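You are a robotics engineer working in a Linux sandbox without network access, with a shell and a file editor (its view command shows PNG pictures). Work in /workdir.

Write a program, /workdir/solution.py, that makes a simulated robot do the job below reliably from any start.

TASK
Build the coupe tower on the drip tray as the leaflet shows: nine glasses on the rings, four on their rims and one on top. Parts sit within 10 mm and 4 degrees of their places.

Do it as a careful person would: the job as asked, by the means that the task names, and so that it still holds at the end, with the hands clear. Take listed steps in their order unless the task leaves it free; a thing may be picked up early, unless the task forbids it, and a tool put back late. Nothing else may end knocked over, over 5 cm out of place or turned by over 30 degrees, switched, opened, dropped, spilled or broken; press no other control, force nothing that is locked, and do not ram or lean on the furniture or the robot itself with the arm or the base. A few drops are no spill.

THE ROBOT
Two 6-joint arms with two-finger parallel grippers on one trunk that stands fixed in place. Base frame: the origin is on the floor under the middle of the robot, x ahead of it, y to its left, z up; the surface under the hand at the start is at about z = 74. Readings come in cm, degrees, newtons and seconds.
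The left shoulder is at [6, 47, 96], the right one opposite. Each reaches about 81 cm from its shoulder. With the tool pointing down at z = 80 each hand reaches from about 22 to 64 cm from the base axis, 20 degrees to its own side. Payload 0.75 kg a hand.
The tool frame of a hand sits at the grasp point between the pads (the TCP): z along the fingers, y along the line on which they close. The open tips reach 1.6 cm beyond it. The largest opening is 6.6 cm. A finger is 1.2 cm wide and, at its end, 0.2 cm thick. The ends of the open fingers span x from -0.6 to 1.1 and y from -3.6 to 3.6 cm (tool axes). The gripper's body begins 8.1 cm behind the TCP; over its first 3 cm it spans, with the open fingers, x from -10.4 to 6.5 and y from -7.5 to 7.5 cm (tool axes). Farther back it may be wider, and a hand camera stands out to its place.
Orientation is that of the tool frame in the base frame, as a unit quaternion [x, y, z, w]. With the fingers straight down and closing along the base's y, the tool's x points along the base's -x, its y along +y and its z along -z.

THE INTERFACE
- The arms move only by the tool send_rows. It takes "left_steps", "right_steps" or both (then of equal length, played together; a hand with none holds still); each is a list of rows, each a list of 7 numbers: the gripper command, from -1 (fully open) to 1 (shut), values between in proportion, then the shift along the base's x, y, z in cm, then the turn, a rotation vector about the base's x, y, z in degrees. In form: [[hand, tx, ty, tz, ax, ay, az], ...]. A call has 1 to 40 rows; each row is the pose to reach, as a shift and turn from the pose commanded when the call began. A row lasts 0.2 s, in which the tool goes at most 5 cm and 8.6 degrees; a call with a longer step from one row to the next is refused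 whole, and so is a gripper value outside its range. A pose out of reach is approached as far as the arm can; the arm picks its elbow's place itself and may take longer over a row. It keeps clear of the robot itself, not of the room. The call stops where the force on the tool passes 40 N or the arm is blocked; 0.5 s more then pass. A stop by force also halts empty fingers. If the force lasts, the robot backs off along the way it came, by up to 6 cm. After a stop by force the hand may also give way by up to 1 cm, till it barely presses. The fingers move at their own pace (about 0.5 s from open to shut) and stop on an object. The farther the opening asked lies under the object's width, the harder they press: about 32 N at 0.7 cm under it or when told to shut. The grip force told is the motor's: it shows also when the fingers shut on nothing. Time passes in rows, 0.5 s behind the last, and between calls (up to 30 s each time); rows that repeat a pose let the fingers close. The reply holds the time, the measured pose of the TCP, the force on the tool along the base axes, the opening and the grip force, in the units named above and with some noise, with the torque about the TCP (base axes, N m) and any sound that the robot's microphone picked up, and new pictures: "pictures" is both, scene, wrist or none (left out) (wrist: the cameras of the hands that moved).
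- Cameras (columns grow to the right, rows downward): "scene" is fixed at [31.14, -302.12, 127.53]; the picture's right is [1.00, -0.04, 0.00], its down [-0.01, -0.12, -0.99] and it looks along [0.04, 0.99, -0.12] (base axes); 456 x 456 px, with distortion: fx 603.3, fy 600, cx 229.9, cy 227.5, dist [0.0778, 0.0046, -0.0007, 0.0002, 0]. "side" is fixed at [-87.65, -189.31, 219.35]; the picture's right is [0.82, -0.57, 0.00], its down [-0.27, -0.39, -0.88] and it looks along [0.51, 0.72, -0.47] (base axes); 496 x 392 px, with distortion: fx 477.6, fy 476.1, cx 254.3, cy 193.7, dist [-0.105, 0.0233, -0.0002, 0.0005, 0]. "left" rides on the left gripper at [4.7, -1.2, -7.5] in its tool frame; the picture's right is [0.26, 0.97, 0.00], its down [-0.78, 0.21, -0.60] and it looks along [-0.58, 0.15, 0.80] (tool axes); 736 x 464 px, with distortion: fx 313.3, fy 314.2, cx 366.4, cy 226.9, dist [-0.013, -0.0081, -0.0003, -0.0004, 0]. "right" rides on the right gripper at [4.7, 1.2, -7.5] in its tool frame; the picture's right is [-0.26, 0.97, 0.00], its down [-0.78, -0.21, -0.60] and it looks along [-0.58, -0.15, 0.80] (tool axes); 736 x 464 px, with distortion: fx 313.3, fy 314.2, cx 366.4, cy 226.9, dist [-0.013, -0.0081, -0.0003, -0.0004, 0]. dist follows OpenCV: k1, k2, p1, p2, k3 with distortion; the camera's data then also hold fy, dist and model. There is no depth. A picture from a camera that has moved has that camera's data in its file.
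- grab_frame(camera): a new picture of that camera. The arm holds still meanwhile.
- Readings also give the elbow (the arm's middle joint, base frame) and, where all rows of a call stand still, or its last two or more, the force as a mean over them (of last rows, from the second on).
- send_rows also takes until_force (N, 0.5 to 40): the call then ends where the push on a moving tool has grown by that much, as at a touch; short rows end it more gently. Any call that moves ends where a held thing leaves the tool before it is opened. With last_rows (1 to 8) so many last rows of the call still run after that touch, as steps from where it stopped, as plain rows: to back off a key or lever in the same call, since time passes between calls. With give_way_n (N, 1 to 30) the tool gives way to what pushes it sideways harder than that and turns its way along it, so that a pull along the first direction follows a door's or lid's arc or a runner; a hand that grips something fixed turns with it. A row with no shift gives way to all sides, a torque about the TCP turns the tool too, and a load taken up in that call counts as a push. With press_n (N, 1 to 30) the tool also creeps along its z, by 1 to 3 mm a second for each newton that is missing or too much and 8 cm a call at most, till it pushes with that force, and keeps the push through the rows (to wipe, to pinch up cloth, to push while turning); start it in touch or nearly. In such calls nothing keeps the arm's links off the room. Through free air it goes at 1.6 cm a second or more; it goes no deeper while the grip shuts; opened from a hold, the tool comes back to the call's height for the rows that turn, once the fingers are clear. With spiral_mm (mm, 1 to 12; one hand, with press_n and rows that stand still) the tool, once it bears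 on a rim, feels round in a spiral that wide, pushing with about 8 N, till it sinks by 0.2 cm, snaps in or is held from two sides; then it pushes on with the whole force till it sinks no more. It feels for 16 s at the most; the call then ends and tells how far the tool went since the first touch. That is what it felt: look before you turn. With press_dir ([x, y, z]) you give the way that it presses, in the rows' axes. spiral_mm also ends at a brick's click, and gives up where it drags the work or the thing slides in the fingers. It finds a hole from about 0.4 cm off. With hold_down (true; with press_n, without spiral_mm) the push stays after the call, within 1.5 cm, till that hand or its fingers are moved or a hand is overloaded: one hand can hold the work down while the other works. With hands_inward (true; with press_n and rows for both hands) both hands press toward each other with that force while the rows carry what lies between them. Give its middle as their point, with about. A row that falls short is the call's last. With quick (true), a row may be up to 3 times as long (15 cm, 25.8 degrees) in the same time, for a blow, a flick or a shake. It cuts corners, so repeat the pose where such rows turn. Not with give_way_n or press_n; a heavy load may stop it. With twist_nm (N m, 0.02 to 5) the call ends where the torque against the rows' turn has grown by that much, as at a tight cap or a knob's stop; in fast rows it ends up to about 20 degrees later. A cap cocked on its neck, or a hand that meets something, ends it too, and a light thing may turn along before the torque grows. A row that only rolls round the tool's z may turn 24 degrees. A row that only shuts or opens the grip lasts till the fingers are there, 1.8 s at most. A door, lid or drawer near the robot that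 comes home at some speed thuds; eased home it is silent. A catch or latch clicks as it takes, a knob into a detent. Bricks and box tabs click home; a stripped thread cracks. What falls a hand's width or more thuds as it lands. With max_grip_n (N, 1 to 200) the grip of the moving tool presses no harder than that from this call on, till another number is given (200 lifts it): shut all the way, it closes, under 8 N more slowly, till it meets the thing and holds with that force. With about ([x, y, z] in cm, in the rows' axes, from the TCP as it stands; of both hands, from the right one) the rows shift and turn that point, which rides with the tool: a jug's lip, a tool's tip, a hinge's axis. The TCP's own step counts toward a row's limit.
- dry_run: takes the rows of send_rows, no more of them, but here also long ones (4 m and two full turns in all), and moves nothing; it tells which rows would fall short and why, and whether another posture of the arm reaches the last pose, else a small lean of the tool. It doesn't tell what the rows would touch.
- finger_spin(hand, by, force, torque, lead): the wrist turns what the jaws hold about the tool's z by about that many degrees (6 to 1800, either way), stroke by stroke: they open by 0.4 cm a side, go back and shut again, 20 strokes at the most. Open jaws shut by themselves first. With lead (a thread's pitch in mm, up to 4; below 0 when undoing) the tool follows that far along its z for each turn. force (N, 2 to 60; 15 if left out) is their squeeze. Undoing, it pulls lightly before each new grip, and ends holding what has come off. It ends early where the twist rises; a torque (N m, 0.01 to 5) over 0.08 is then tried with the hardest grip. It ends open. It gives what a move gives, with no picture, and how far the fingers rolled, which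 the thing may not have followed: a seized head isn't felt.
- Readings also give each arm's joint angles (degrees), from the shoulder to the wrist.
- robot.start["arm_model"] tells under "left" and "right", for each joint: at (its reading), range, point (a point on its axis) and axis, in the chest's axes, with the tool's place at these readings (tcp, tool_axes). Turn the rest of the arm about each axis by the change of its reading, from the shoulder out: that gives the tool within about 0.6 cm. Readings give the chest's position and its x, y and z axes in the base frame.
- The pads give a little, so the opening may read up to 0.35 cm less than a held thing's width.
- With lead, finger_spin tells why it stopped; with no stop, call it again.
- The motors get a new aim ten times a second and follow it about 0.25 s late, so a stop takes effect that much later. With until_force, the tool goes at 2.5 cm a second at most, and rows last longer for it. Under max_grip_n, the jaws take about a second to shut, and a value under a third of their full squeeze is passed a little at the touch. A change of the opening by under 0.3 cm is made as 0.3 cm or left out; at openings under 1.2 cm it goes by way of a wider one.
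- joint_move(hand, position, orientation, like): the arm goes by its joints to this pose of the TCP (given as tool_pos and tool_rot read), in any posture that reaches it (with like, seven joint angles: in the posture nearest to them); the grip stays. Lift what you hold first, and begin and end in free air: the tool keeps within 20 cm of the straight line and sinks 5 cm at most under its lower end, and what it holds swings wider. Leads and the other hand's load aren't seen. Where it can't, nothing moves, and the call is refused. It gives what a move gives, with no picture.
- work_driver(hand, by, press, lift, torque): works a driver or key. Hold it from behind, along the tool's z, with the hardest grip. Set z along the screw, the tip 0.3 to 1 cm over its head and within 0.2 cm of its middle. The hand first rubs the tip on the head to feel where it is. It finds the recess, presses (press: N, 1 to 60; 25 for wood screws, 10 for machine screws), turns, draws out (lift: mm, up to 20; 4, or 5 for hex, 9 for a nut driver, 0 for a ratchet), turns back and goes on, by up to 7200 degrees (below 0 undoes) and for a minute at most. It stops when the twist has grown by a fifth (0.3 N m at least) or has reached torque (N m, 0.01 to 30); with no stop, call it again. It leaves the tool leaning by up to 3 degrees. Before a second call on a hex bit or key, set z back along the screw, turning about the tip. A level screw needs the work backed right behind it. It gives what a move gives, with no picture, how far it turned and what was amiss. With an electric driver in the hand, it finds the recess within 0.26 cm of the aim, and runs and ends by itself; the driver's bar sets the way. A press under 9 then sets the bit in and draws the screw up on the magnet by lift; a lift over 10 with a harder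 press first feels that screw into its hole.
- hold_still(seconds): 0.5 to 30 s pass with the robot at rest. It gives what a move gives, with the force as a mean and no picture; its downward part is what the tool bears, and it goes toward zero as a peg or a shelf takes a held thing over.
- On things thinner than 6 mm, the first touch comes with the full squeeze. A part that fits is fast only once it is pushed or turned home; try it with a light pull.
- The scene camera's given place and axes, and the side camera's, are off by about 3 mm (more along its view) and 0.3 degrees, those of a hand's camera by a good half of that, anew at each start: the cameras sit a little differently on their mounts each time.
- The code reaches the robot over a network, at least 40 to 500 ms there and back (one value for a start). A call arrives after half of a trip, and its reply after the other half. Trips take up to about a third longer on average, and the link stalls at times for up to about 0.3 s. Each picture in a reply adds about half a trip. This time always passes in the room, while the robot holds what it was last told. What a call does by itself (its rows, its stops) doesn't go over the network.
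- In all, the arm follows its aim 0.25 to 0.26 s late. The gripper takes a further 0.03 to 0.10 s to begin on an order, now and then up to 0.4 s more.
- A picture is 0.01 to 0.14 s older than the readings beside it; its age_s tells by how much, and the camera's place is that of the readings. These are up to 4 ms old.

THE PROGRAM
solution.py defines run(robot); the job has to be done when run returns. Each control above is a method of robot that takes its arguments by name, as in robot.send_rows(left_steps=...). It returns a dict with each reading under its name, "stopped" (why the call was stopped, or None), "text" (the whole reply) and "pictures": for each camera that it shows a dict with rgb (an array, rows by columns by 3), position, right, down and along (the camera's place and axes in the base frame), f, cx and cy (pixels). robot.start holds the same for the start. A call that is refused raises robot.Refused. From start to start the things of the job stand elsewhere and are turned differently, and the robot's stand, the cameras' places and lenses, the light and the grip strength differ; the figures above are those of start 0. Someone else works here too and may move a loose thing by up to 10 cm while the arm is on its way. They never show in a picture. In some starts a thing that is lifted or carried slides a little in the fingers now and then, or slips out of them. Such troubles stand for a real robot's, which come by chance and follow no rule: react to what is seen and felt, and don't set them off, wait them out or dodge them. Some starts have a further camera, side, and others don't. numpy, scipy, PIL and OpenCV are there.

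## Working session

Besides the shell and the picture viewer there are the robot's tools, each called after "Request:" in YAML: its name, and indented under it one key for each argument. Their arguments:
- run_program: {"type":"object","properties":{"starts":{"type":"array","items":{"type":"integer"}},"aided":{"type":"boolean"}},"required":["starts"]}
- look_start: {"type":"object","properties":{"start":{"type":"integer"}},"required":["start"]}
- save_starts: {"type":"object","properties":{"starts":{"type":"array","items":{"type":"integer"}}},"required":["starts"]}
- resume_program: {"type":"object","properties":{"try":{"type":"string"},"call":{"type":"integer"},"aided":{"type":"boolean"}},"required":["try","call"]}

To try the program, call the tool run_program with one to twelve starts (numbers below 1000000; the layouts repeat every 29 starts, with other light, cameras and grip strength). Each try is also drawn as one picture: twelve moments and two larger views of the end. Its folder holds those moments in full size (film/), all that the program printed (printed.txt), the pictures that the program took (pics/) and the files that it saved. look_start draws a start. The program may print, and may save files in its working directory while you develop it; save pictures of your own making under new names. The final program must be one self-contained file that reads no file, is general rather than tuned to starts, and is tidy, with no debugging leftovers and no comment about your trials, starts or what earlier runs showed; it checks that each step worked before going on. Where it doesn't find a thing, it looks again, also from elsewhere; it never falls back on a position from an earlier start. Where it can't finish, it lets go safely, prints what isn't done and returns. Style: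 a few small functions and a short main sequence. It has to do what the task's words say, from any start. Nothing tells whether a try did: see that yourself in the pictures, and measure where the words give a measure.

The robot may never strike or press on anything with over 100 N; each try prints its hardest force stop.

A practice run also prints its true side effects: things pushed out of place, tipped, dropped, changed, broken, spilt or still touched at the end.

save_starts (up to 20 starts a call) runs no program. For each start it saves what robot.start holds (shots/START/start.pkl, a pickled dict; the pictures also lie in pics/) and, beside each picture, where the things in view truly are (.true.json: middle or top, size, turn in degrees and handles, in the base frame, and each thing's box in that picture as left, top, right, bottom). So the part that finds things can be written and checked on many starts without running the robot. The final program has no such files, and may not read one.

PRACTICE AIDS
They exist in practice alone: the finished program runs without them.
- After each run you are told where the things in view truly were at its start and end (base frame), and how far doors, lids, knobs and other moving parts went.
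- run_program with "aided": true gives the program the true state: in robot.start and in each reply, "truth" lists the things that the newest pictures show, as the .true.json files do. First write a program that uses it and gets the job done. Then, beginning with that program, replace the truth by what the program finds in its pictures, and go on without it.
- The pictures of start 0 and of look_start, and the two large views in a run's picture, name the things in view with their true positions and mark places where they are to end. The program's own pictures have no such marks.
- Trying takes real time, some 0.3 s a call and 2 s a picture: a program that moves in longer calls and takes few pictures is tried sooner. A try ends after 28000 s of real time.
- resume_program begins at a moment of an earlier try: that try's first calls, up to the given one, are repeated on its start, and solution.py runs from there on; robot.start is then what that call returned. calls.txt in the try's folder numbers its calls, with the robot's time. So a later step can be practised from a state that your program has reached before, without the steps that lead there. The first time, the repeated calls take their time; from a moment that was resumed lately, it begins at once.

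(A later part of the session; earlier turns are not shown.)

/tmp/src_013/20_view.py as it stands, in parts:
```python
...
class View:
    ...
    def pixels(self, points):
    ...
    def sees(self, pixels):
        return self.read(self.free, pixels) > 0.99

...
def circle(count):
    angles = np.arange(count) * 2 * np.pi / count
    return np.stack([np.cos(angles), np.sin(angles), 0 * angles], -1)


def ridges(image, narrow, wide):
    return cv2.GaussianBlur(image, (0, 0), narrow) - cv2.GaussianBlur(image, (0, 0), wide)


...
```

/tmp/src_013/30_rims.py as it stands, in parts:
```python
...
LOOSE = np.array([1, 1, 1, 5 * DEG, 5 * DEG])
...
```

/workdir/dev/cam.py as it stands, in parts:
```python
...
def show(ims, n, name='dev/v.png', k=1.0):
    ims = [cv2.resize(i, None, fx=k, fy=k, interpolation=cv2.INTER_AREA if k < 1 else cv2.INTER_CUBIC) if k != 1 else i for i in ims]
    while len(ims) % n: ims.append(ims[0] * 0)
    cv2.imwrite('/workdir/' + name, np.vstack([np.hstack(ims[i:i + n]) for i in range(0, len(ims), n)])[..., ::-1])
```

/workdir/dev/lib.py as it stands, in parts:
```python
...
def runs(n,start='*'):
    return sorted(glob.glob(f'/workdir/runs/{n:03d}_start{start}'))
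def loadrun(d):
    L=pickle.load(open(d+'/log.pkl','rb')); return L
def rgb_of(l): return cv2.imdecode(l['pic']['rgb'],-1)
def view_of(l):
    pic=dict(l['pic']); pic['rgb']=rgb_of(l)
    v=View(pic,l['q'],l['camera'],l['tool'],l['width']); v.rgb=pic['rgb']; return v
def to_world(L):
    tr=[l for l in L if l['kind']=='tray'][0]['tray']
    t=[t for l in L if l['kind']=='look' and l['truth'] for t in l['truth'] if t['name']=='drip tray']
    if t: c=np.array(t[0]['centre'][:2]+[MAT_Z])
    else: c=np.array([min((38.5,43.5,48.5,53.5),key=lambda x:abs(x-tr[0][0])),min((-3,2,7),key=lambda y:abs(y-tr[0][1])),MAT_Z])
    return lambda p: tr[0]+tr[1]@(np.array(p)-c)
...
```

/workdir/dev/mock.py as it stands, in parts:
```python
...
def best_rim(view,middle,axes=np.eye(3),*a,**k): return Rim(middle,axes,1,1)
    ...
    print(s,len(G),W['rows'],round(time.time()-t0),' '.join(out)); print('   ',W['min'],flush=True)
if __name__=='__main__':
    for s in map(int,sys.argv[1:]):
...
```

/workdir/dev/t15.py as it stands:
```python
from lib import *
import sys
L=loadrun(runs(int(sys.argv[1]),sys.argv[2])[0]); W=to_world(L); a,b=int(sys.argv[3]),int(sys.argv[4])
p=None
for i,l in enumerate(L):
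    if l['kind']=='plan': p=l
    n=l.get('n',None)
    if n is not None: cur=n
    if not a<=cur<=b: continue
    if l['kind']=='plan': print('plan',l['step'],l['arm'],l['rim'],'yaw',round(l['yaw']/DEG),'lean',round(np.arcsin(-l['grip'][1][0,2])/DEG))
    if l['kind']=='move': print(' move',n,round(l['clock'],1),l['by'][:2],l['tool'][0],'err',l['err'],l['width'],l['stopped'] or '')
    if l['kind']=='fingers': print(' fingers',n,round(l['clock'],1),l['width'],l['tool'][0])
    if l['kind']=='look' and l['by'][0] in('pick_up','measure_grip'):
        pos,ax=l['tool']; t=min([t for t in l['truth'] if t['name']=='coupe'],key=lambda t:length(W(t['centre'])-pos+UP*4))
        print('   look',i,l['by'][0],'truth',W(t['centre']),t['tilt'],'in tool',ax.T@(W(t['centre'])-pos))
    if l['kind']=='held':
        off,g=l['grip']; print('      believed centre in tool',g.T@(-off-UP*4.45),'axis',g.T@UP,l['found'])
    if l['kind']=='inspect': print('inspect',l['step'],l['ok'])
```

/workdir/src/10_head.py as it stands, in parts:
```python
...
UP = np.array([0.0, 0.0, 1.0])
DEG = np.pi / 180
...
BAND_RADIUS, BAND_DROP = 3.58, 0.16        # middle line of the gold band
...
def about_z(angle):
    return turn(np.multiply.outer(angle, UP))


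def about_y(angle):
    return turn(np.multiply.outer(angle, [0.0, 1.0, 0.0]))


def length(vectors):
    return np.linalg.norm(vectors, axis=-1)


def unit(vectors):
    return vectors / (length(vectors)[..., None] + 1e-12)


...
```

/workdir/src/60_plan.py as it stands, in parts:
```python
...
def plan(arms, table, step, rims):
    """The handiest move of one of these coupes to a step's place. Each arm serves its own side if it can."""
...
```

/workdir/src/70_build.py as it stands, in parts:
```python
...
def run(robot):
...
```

View /workdir/runs/015_start10/film.png

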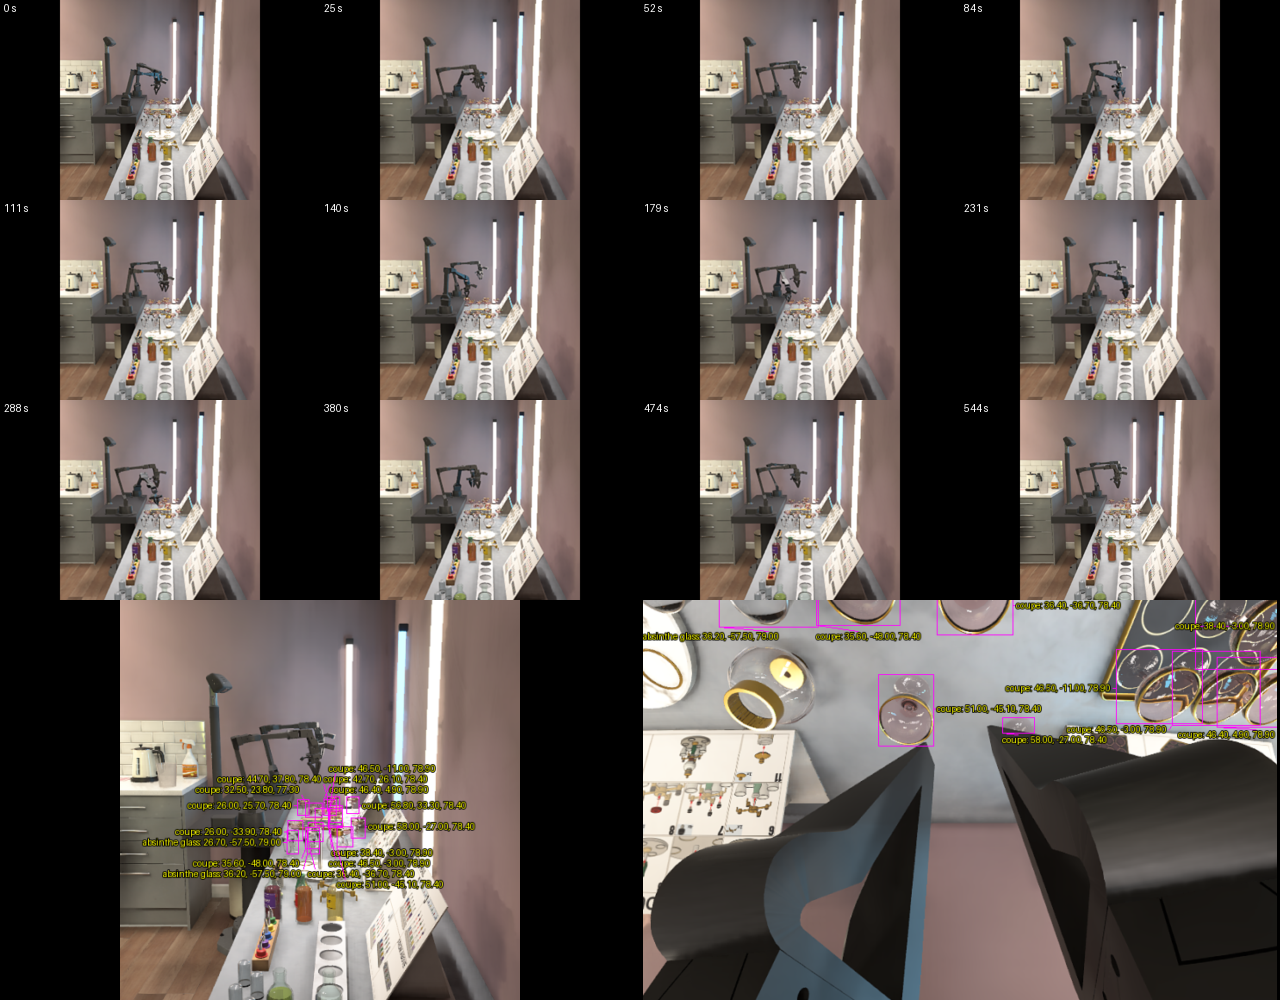

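```bash
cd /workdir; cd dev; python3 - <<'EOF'
from lib import *
for r,s in((15,10),(15,9),(11,5)):
    L=loadrun(runs(r,s)[0])
    for i,l in enumerate(L):
        if l['kind']=='move' and l['stopped']:
            print(r,s,l['n'],l['by'],l['stopped'],l['tool'][0],l['clock']); print([x for x in l['text'].split('\n') if 'sound' in x or 'heard' in x or 'mic' in x])
            n=l['n']
            import subprocess; print(subprocess.run(['python3','t15.py',str(r),str(s),str(n-8),str(n+1)],capture_output=True,text=True).stdout)
EOF
```

```text
(no output)
```

```bash
cd /workdir/dev; python3 - <<'EOF'
from lib import *
import subprocess
for r,s in((15,10),(15,9),(11,5)):
    L=loadrun(runs(r,s)[0])
    for i,l in enumerate(L):
        if l['kind']=='move' and 'carry' in l['by'] and l['width']<0.1:
            n=l['n']; print(r,s,n,l['by'],l['tool'][0],l['clock'])
            print(subprocess.run(['python3','t15.py',str(r),str(s),str(n-7),str(n+1)],capture_output=True,text=True).stdout)
            print(subprocess.run(f"sed -n '{n-2},{n+2}p' {runs(r,s)[0]}/calls.txt | cut -c1-300",shell=True,capture_output=True,text=True).stdout)
EOF
```

```text
15 10 224 ['line', 'carry', 'bring'] [35.05 14.98 94.92] 320.6
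 move 217 311.7 ['line', 'pick_up'] [34.84 14.98 83.73] err [ 0.1  -0.04  0.  ] 2.34 
 move 218 312.8 ['line', 'pick_up'] [34.88 15.22 83.06] err [0.02 0.09 0.  ] 2.34 
   look 254 pick_up truth [37.07 17.75 78.4 ] 0 in tool [0.2  2.12 5.31]
 fingers 220 315.0 0.22 [34.95 15.21 82.99]
 move 221 316.7 ['line', 'carry'] [35.04 15.02 84.87] err [ 0.09 -0.2  -0.12] 0.22 
   look 257 measure_grip truth [37.17 17.64 80.4 ] 1 in tool [0.34 2.21 5.17]
      believed centre in tool [0.49 2.28 5.28] axis [ 0.01  0.22 -0.98] True
 move 224 320.6 ['line', 'carry'] [35.05 14.98 94.92] err [-0.08  0.04 -0.02] 0.0 
 fingers 225 322.1 2.3 [34.97 15.03 94.83]

222 317.0 s grab_frame
223 319.7 s send_rows
224 320.6 s joint_move
225 322.1 s send_rows
226 323.5 s send_rows

15 9 292 ['line', 'carry', 'bring'] [40.9  20.97 91.96] 360.7
 move 285 353.3 ['line', 'pick_up'] [40.57 21.03 83.75] err [-0.03  0.05  0.05] 2.32 
 move 286 354.3 ['line', 'pick_up'] [40.65 21.14 82.96] err [-0.04  0.02 -0.06] 2.32 
   look 338 pick_up truth [42.38 24.13 78.4 ] 0 in tool [0.12 2.23 5.22]
 fingers 288 356.1 0.34 [40.74 21.25 82.91]
 move 289 357.7 ['line', 'carry'] [40.95 21.03 84.96] err [ 0.21 -0.22  0.04] 0.34 
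   look 341 measure_grip truth [42.58 24.22 80.5 ] 2 in tool [0.35 2.37 5.15]
      believed centre in tool [0.28 2.32 5.11] axis [ 0.04  0.23 -0.97] True
 move 292 360.7 ['line', 'carry'] [40.9  20.97 91.96] err [-0.03 -0.01 -2.77] 0.0 
 fingers 293 362.1 2.3 [40.85 21.02 91.91]

290 357.8 s grab_frame
291 359.9 s send_rows
292 360.7 s joint_move
293 362.1 s send_rows
294 363.3 s send_rows

11 5 440 ['line', 'carry', 'bring'] [46.69 18.98 91.76] 558.5
 move 433 550.5 ['line', 'pick_up'] [46.33 18.84 83.39] err [-0.03  0.05 -0.32] 2.31 
 move 434 551.6 ['line', 'pick_up'] [46.48 18.84 83.09] err [ 0.03 -0.09  0.05] 2.31 
   look 507 pick_up truth [48.05 22.02 78.4 ] 0 in tool [0.32 2.23 5.47]
 fingers 436 553.4 0.34 [46.47 18.89 83.04]
 move 437 555.1 ['line', 'carry'] [46.49 18.82 84.27] err [ 0.02 -0.06 -0.76] 0.34 
   look 510 measure_grip truth [48.04 21.82 79.7 ] 1 in tool [0.27 2.11 5.37]
      believed centre in tool [0.22 2.16 5.35] axis [ 0.01  0.24 -0.97] True
 move 440 558.5 ['line', 'carry'] [46.69 18.98 91.76] err [ 0.17  0.05 -3.21] 0.0 
 move 441 561.2 ['park', 'bring'] [ 40.4   40.07 109.51] err [-0.1   0.65  0.46] 0.0 

438 555.3 s grab_frame
439 557.6 s send_rows
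440 558.5 s joint_move
441 561.2 s send_rows
442 563.9 s send_rows
```

```bash
cd /workdir/dev; cat e6.py; cat cam.py | head -40; python3 - <<'EOF'
from lib import *
L=loadrun(runs(15,10)[0]); W=to_world(L)
looks=[l for l in L if l['kind']=='look' and l['n']>224 and l['truth']]
ims=[]
for l in looks:
    t=[t for t in l['truth'] if t['name']=='coupe' and t['tilt']>45]
    if t and l['arm']=='left':
        v=view_of(l); p=v.pixels(W(t[0]['centre']))
        if 60<p[0]<676 and 50<p[1]<330 and v.sees(p[None])[0]:
            im=cv2.getRectSubPix(v.rgb,(200,200),tuple(map(float,p))); ims.append(cv2.resize(im,None,fx=1.5,fy=1.5,interpolation=cv2.INTER_CUBIC))
print(t,len(ims))
ims=ims[:12]; ims+=[0*ims[0]]*(12-len(ims))
cv2.imwrite('v.png',np.vstack([np.hstack(ims[i:i+4]) for i in(0,4,8)])[...,::-1])
EOF
```

```text
def _run(robot):
    arms, table = [Arm(robot, 'left'), Arm(robot, 'right')], Table()
    prepare(arms, table)
    def truth(tag):
        T = robot.grab_frame(camera='scene')['truth']
        print(tag, [(t['name'][:5], t['centre'], t.get('tilt')) for t in T if t['name'] == 'drip tray' or t['name'] == 'coupe' and t.get('tilt', 0) > 3])
    arm = arms[0]
    arm.fingers(0)
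    down = about_y(np.pi)
    p = table.tray[0] + [-10, 5, 0]
    arm.follow([arm.joints(p + UP * 12, down)])
    arm.line(p + UP * 2.0, down, 1.0)
    try:
        arm.line(p + UP * 2.0 + [-5, 0, 0], down, 0.5)
    except Trouble as t:
        print(t)
    print('tool', arm.tool()[0] - p, robot.last['left_wrist_force'])
    arm.line(arm.tool()[0] + [0.5, 0, 15], down, 2.0)
    park(arm); truth('pushed')
    for k, h in enumerate((3, 5, 7, 9, 11.5, 11.5)):
        move = plan(arms, table, 4 + k % 2, table.spare)
        try:
            pick_up(move)
            move.arm.line(*move.grip.pose(move.rim + UP * h, move.yaw))
            move.arm.fingers(0.9)
            print('drop', h, move.rim.round(1), robot.last['text'][-120:] if 'sound' in robot.last['text'] or 'heard' in robot.last['text'] else '')
            let_go(move.arm)
        except Trouble as t:
            print(t); give_up(move)
        look_at(move.arm, move.rim, 28)
        T = [t for t in robot.last['truth'] if t['name'].startswith('coupe')]
        print('   ', min(((t['name'], t['centre'], t['tilt']) for t in T), key=lambda t: length(np.array(t[1]) - move.rim)))
        table.spare = [r for r in table.spare if length(r - move.rim) > 4]
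        park(move.arm)
    truth('end')
import numpy as np, cv2, pickle
from scipy.spatial.transform import Rotation as Rot
class Cam:
    def __init__(s, pic):
        s.rgb = pic['rgb']
        s.p = np.array(pic['position'], float)
        M = np.array([pic['right'], pic['down'], pic['along']], float).T
        u, _, vt = np.linalg.svd(M); s.R = u @ vt
        s.f = np.array([pic['f'], pic.get('fy', pic['f'])]); s.c = np.array([pic['cx'], pic['cy']])
        s.d = np.array(pic.get('dist', [0] * 5), float)
    def pix(s, Pc):
        z = np.maximum(Pc[..., 2:3], 1e-3)
        xy = Pc[..., :2] / z
        x, y = xy[..., 0], xy[..., 1]
        r2 = np.minimum(x * x + y * y, 3.0)
        k1, k2, p1, p2, k3 = s.d
        g = 1 + r2 * (k1 + r2 * (k2 + r2 * k3))
        return np.stack([x * g + 2 * p1 * x * y + p2 * (r2 + 2 * x * x), y * g + p1 * (r2 + 2 * y * y) + 2 * p2 * x * y], -1) * s.f + s.c
    def proj(s, P, p=None, R=None):
        p = s.p if p is None else p; R = s.R if R is None else R
        return s.pix((np.asarray(P, float) - p) @ R)
    def rect(s, x0, x1, y0, y1, z, res, p=None, R=None):
        xs = np.arange(x1, x0, -res); ys = np.arange(y1, y0, -res)
        P = np.stack(np.broadcast_arrays(xs[:, None], ys[None], z), -1)
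        uv = s.proj(P, p, R).astype(np.float32)
        return cv2.remap(s.rgb, uv[..., 0], uv[..., 1], cv2.INTER_LINEAR)
def load(run):
    import glob
    return pickle.load(open(glob.glob(f'/workdir/runs/{run:03d}_*/log.pkl')[0], 'rb'))
def show(ims, n, name='dev/v.png', k=1.0):
    ims = [cv2.resize(i, None, fx=k, fy=k, interpolation=cv2.INTER_AREA if k < 1 else cv2.INTER_CUBIC) if k != 1 else i for i in ims]
    while len(ims) % n: ims.append(ims[0] * 0)
    cv2.imwrite('/workdir/' + name, np.vstack([np.hstack(ims[i:i + n]) for i in range(0, len(ims), n)])[..., ::-1])
[{'name': 'coupe', 'centre': [32.5, 23.8, 77.3], 'size': [7.4, 7.4, 8.9], 'yaw': -23.0, 'tilt': 85, 'foot_top_z': [71.8, 82.8]}] 11
```

View /workdir/dev/v.png

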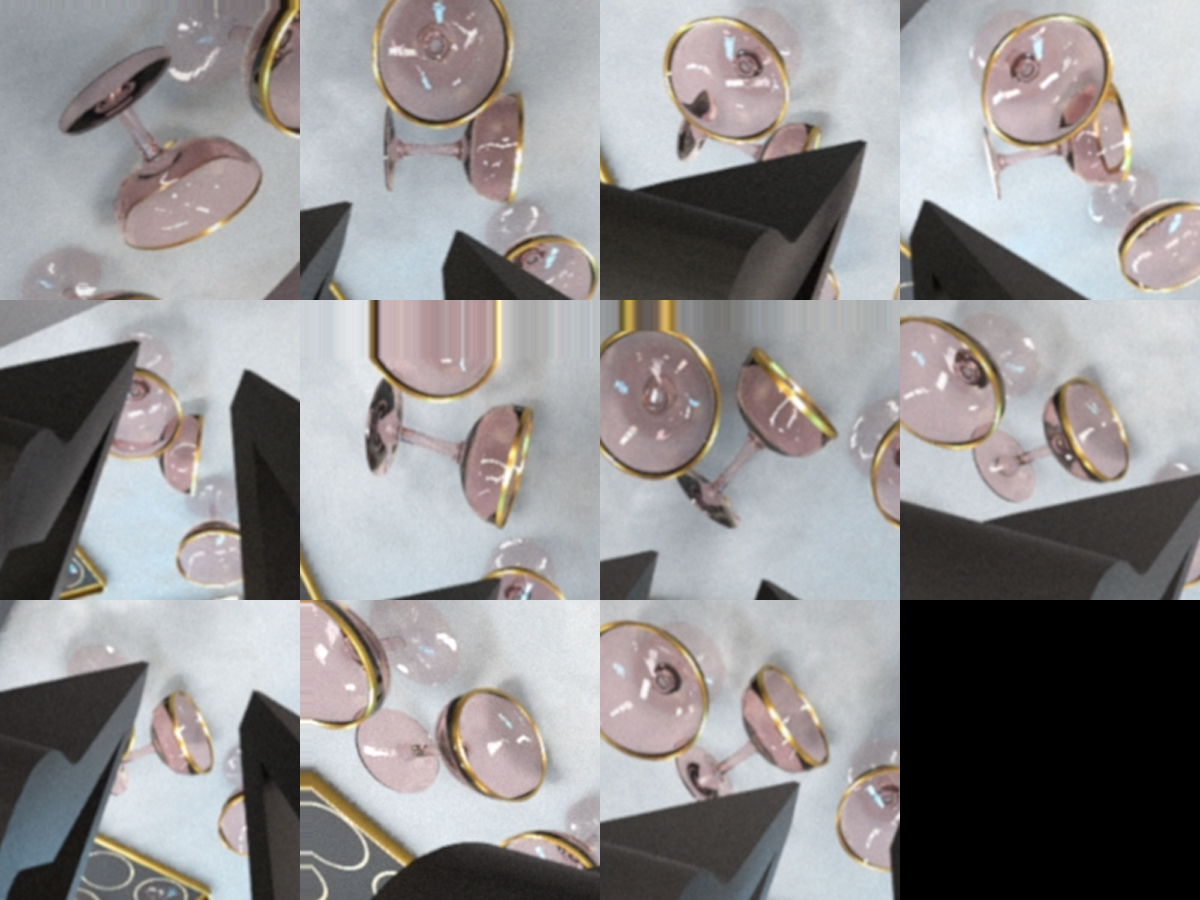

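```bash
cd /workdir/dev; python3 - <<'EOF'
from lib import *
ims=[]
for d in runs(11)+runs(13)+runs(15):
    L=loadrun(d)
    looks=[l for l in L if l['kind']=='look' and 'survey' in l['by']]
    l=looks[1]; rgb=rgb_of(l)[20:300,180:560]
    f=cv2.GaussianBlur(rgb.astype(np.float32),(0,0),1.0)+8
    rosy=np.log(f[...,0]*f[...,2]/f[...,1]**2); rosy-=np.median(rosy)
    g=np.clip(128+rosy*500,0,255).astype(np.uint8)
    im=np.hstack([rgb,np.dstack([g]*3)]); cv2.putText(im,d[-7:],(5,20),0,.7,(255,255,0),2)
    ims.append(im)
show(ims[:30],4,k=0.5)
EOF
```

```text
(no output)
```

View /workdir/dev/v.png

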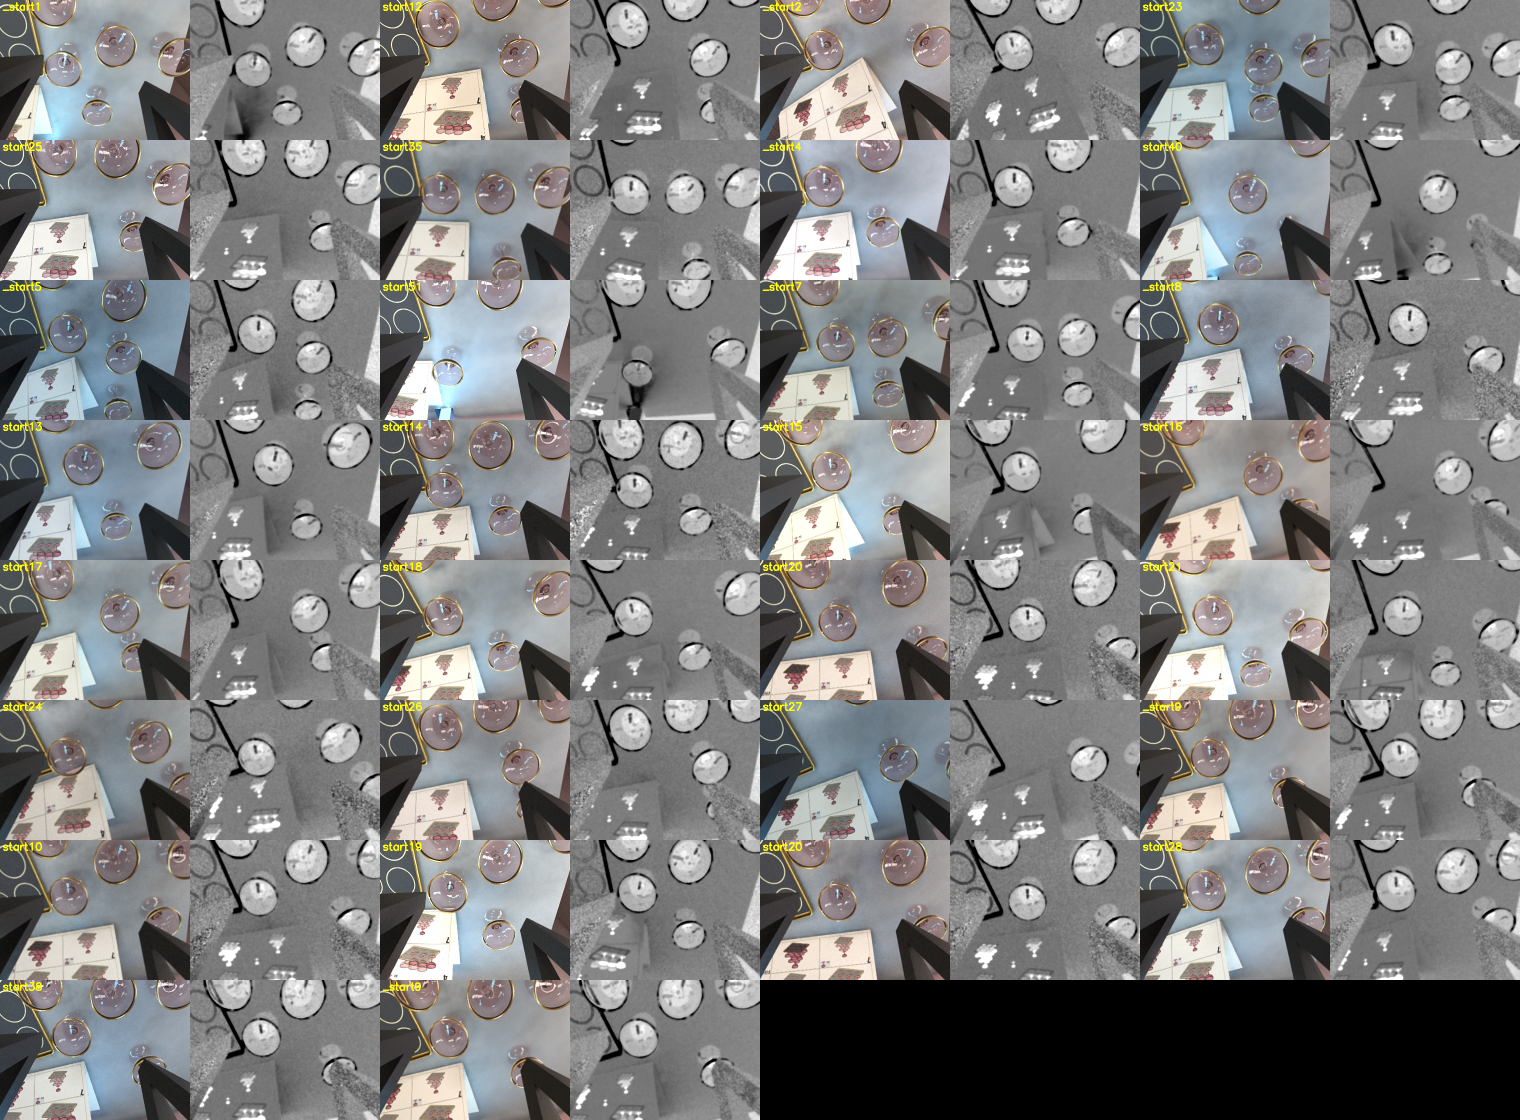

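```bash
cd /workdir
cd dev; cat > t21.py <<'EOF'
from lib import *
import time
def rosy(v):
    f=cv2.GaussianBlur(v.rgb.astype(np.float32),(0,0),0.7)+8
    r=np.log(f[...,0]*f[...,2]/f[...,1]**2); return np.clip((r-np.median(r[:200]))/0.12,0,1)
L=loadrun(runs(15,10)[0]); W=to_world(L); tray=[l for l in L if l['kind']=='tray'][0]['tray'][0]
looks=[l for l in L if l['kind']=='look' and l['n']>224 and 'survey' in l['by']]
ims=[]
for n in (12,36):
    V=[view_of(l) for l in looks[:n]]
    cell=0.25; corner=np.array([tray[0]-28,tray[1]-58,77.4]); size=(int(64/cell),int(116/cell))
    P=np.array([v.plan(rosy(v),corner,size,cell) for v in V])
    seen=P[:,1]>0; cnt=seen.sum(0)
    mn=np.where(seen,P[:,0],1).min(0)*(cnt>0); mean=(P[:,0]*seen).sum(0)/np.maximum(cnt,1)
    ims+=[np.dstack([x*255]*3).astype(np.uint8) for x in (mn,mean,np.minimum(cnt/6,1))]
show([ims[i] for i in (0,3,1,4,2,5)],2,k=1.5)
EOF
python3 t21.py
```

```text
(no output)
```

View /workdir/dev/v.png

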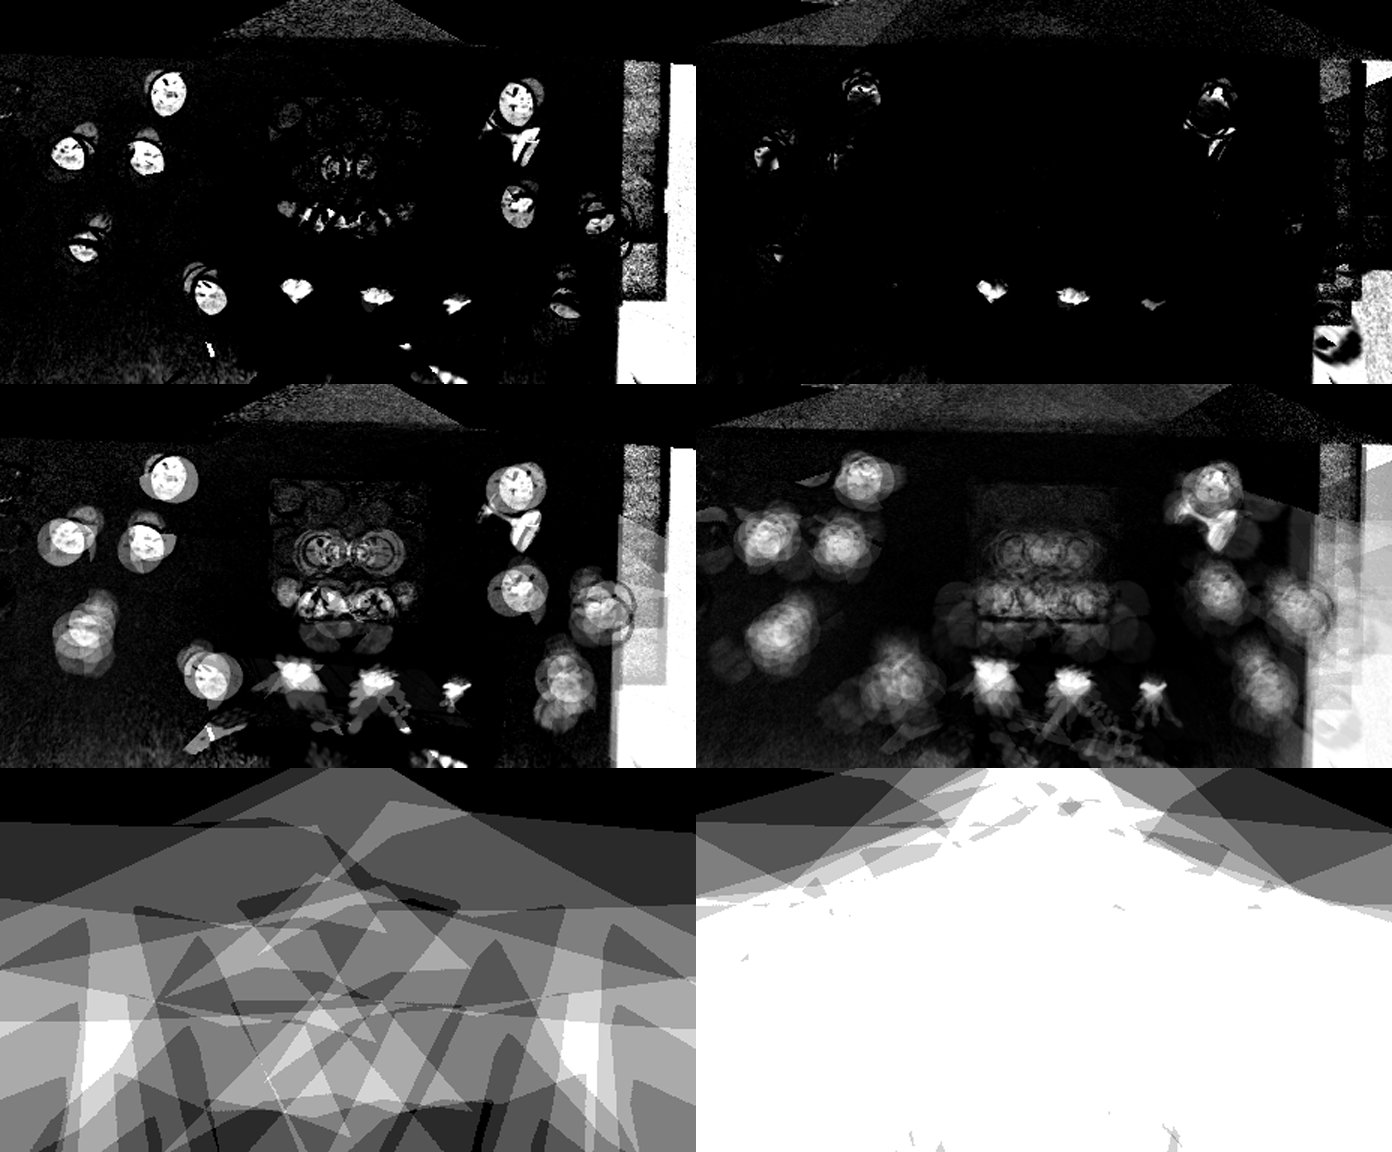

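```bash
cd /workdir/dev; cat > t22.py <<'EOF'
from lib import *
import time
def rosy(v):
    f=cv2.GaussianBlur(v.rgb.astype(np.float32),(0,0),0.7)+8
    r=np.log(f[...,0]*f[...,2]/f[...,1]**2); return np.clip((r-np.median(r[:200]))/0.12,0,1)
def layer(V,ims,corner,size,cell):
    P=np.array([v.plan(im,corner,size,cell) for v,im in zip(V,ims)])
    return (P[:,0]*P[:,1]).sum(0)/np.maximum(P[:,1].sum(0),2)
def scores(V,tray):
    cell=0.3; corner=np.array([tray[0]-28,tray[1]-58,77.69]); size=(int(64/cell),int(116/cell))
    lie=about_y(85*DEG)
    band=(circle(20)*BAND_RADIUS-UP*BAND_DROP)@lie.T
    G=[np.clip(ridges(v.gold,2.5,10),-.25,.25)*4 for v in V]
    gl=[layer(V,G,corner+UP*p[2],size,cell) for p in band]
    ro=layer(V,[rosy(v) for v in V],corner-UP*.3,size,cell)
    inside=np.array([[0,y,-1.2] for y in(-2.4,-.8,.8,2.4)]+[[0,y,-2.4] for y in(-1,1)]+[[0,0,z] for z in(-4.5,-5.5,-6.5,-7.5)]+[[0,y,-8.6] for y in(-1.8,1.8)])@lie.T
    outside=np.array([[0,y,z] for y in(-2,2) for z in(-5,-6,-7)]+[[0,y,1.5] for y in(-3,0,3)]+[[0,y,-1.5] for y in(-4.6,4.6)])@lie.T
    H=np.arange(0,360,6)*DEG; S=[]
    def tot(layers,pts,h): return np.mean([np.roll(l,-np.rint((about_z(h)@p)[:2]/cell).astype(int),(0,1)) for l,p in zip(layers,pts)],0)
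    for h in H:
        S.append([tot(gl,band,h),tot([ro]*99,inside,h)-tot([ro]*99,outside,h)])
    return np.array(S),H,corner,cell
if __name__=='__main__':
    L=loadrun(runs(15,10)[0]); W=to_world(L); tray=[l for l in L if l['kind']=='tray'][0]['tray'][0]
    looks=[l for l in L if l['kind']=='look' and l['n']>224 and 'survey' in l['by']]
    print(W([32.5,23.8,77.3]))
    for n in (12,36):
        t=time.time(); S,H,corner,cell=scores([view_of(l) for l in looks[:n]],tray); print(n,time.time()-t)
        for name,s in(('gold',S[:,0]),('rosy',S[:,1]),('sum',S[:,0]+S[:,1]),('min',np.minimum(S[:,0]*1.5,S[:,1]))):
            m=s.max(0); pk=np.argwhere(m==ndimage.maximum_filter(m,15)); pk=sorted(pk,key=lambda p:-m[tuple(p)])[:4]
            print(' ',name,[(list((corner[:2]+p*cell).round(1)),round(H[s[:,p[0],p[1]].argmax()]/DEG),S[s[:,p[0],p[1]].argmax(),:,p[0],p[1]].round(2).tolist()) for p in pk].__str__().replace('np.float64',''))
EOF
python3 t22.py
```

```text
[34.06 25.32 77.3 ]
12 2.5935068130493164
  gold [([(26.7), (-10.4)], 0, [0.8999999761581421, -0.009999999776482582]), ([(27.3), (7.0)], 0, [0.7799999713897705, 0.009999999776482582]), ([(51.6), (-0.8)], 0, [0.6600000262260437, 0.019999999552965164]), ([(51.6), (-3.5)], 0, [0.5899999737739563, -0.009999999776482582])]
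  rosy [([(25.8), (27.7)], 186, [-0.05999999865889549, 0.6000000238418579]), ([(37.5), (28.6)], 12, [0.009999999776482582, 0.5699999928474426]), ([(27.0), (-29.0)], 90, [0.05999999865889549, 0.5600000023841858]), ([(33.6), (54.1)], 180, [-0.029999999329447746, 0.550000011920929])]
  sum [([(36.3), (29.2)], 60, [0.550000011920929, 0.4300000071525574]), ([(26.7), (-10.4)], 0, [0.8999999761581421, -0.009999999776482582]), ([(27.3), (7.0)], 0, [0.7799999713897705, 0.009999999776482582]), ([(51.6), (3.4)], 0, [0.5799999833106995, 0.14000000059604645])]
  min [([(36.3), (29.5)], 60, [0.4300000071525574, 0.4699999988079071]), ([(46.5), (-13.1)], 246, [0.30000001192092896, 0.4000000059604645]), ([(29.4), (-34.4)], 324, [0.2800000011920929, 0.4000000059604645]), ([(29.1), (-29.0)], 42, [0.30000001192092896, 0.38999998569488525])]
36 7.462103366851807
  gold [([(27.3), (1.0)], 180, [0.6800000071525574, 0.03999999910593033]), ([(27.3), (-4.7)], 180, [0.6200000047683716, 0.029999999329447746]), ([(36.3), (29.2)], 60, [0.5400000214576721, 0.5099999904632568]), ([(51.0), (-4.7)], 354, [0.46000000834465027, 0.029999999329447746])]
  rosy [([(36.6), (28.6)], 54, [0.28999999165534973, 0.5699999928474426]), ([(21.9), (55.0)], 174, [-0.009999999776482582, 0.550000011920929]), ([(73.2), (54.7)], 90, [0.009999999776482582, 0.550000011920929]), ([(12.3), (55.0)], 6, [0.0, 0.550000011920929])]
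  sum [([(36.3), (29.2)], 60, [0.5400000214576721, 0.5099999904632568]), ([(27.3), (0.7)], 180, [0.6700000166893005, 0.05999999865889549]), ([(27.3), (-4.7)], 180, [0.6200000047683716, 0.029999999329447746]), ([(73.2), (55.3)], 90, [0.009999999776482582, 0.550000011920929])]
  min [([(35.7), (29.2)], 66, [0.3700000047683716, 0.5600000023841858]), ([(24.9), (45.1)], 270, [0.1899999976158142, 0.2800000011920929]), ([(52.2), (5.2)], 162, [0.18000000715255737, 0.25999999046325684]), ([(51.6), (-13.7)], 198, [0.1599999964237213, 0.25])]
```

```bash
cd /workdir/dev; cat > t23.py <<'EOF'
from t22 import *
L=loadrun(runs(15,10)[0]); W=to_world(L); tray=[l for l in L if l['kind']=='tray'][0]['tray'][0]
looks=[l for l in L if l['kind']=='look' and l['n']>224 and 'survey' in l['by']]
for a,b in ((0,12),(12,36),(36,72)):
    V=[view_of(l) for l in looks[a:b]]
    S,H,corner,cell=scores(V,tray); s=np.maximum(S[:,0],0)*(S[:,1]+0.05)
    m=s.max(0); pk=np.argwhere(m==ndimage.maximum_filter(m,15)); pk=sorted(pk,key=lambda p:-m[tuple(p)])[:4]
    for p in pk:
        h=H[s[:,p[0],p[1]].argmax()]; mid=np.array([*(corner[:2]+p*cell),77.69]); ax=about_z(h)@about_y(85*DEG)
        print(a,b,mid,round(h/DEG),m[tuple(p)].round(2))
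        for v in V:
            ang=np.arcsin(unit(v.position-mid)@ax[:,2])/DEG
            if ang>5 and v.sees(v.pixels(mid+circle(20)*3.6@ax.T)).mean()>0.6:
                r=best_rim(v,mid,ax,LOOSE); print('      ang %.0f d %.0f'%(ang,length(v.position-mid)),r.found,round(r.in_view,2),round(r.traced,2),r.middle,round(r.tilt/DEG),round(np.arctan2(r.axes[1,2],r.axes[0,2])/DEG))
EOF
python3 t23.py
```

```text
0 12 [36.31 29.18 77.69] 60 0.27
      ang 15 d 35 True 0.6 0.6 [36.12 29.29 77.57] 84 62
0 12 [ 46.51 -13.12  77.69] 246 0.13
      ang 39 d 44 False 0.68 0.22 [ 45.96 -13.2   77.16] 87 -114
      ang 32 d 37 False 0.83 0.25 [ 46.61 -12.81  77.81] 87 -114
      ang 47 d 45 False 1.0 0.25 [ 46.27 -13.02  77.61] 87 -115
0 12 [ 29.11 -29.02  77.69] 42 0.13
0 12 [ 29.41 -34.42  77.69] 324 0.13
12 36 [36.01 29.18 77.69] 60 0.31
      ang 20 d 40 True 0.72 0.66 [36.08 29.34 77.7 ] 84 62
12 36 [50.71 -2.02 77.69] 354 0.11
12 36 [51.61  4.58 77.69] 168 0.09
      ang 33 d 38 False 1.0 0.44 [51.49  4.65 77.48] 84 167
      ang 53 d 50 False 1.0 0.37 [52.13  5.   78.38] 84 170
      ang 24 d 38 False 1.0 0.21 [51.06  4.33 77.68] 86 168
      ang 21 d 44 False 1.0 0.15 [50.89  4.   78.11] 86 169
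      ang 31 d 45 False 0.66 0.08 [51.46  4.73 77.68] 85 168
      ang 32 d 60 False 0.7 0.12 [51.56  4.57 77.65] 85 168
      ang 6 d 44 False 0.61 0.17 [51.78  4.96 77.98] 86 169
12 36 [27.31  0.68 77.69] 180 0.08
      ang 6 d 35 False 1.0 0.11 [26.93  0.73 77.67] 86 179
      ang 25 d 37 False 0.75 0.12 [27.44  1.6  77.61] 85 180
      ang 6 d 36 False 1.0 0.18 [27.11  0.51 77.6 ] 87 180
      ang 24 d 39 False 0.71 0.09 [27.53  0.43 77.66] 85 180
36 72 [36.01 29.18 77.69] 60 0.29
      ang 27 d 38 True 1.0 0.9 [36.11 29.22 77.63] 83 62
      ang 17 d 40 True 1.0 0.82 [36.15 29.21 77.52] 84 62
      ang 40 d 43 True 1.0 0.96 [36.08 29.12 77.52] 82 62
      ang 9 d 41 True 1.0 0.78 [36.12 29.29 77.81] 84 62
      ang 17 d 34 True 1.0 1.0 [36.1  29.17 77.36] 84 62
36 72 [ 51.01 -10.12  77.69] 180 0.06
      ang 25 d 71 False 1.0 0.26 [51.53 -9.84 77.62] 86 -179
      ang 15 d 44 False 1.0 0.29 [51.5  -9.55 77.42] 86 -179
      ang 27 d 44 False 0.59 0.06 [ 51.09 -10.15  77.72] 86 -180
      ang 40 d 49 False 1.0 0.2 [ 51.3  -10.21  77.93] 85 -180
      ang 18 d 61 False 1.0 0.27 [ 51.44 -10.28  78.08] 85 -179
      ang 15 d 42 False 1.0 0.35 [ 51.45 -10.63  77.48] 86 179
      ang 32 d 58 False 1.0 0.23 [ 51.66 -11.09  77.08] 84 180
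      ang 16 d 35 False 1.0 0.32 [ 50.97 -10.19  77.6 ] 90 179
      ang 32 d 38 False 1.0 0.34 [51.27 -9.13 77.87] 85 180
      ang 40 d 49 False 1.0 0.06 [ 51.22 -10.3   77.7 ] 86 180
      ang 23 d 48 False 1.0 0.04 [ 50.96 -10.07  77.71] 85 180
36 72 [49.21 55.58 77.69] 66 0.06
36 72 [60.31  3.98 77.69] 162 0.06
      ang 37 d 40 False 1.0 0.25 [60.61  3.7  78.07] 85 162
      ang 45 d 43 False 1.0 0.24 [60.63  3.56 78.06] 86 162
      ang 55 d 56 False 1.0 0.18 [60.59  3.64 78.31] 85 162
      ang 31 d 42 False 0.89 0.22 [59.96  3.99 77.56] 86 161
      ang 8 d 53 False 1.0 0.14 [59.55  4.12 77.51] 84 162
      ang 18 d 73 False 1.0 0.22 [60.23  4.04 77.71] 85 163
      ang 27 d 47 False 1.0 0.24 [59.78  3.88 77.18] 86 162
      ang 27 d 62 False 0.74 0.12 [60.1   4.26 77.73] 85 162
      ang 12 d 62 False 1.0 0.1 [59.8   4.12 77.51] 84 162
```

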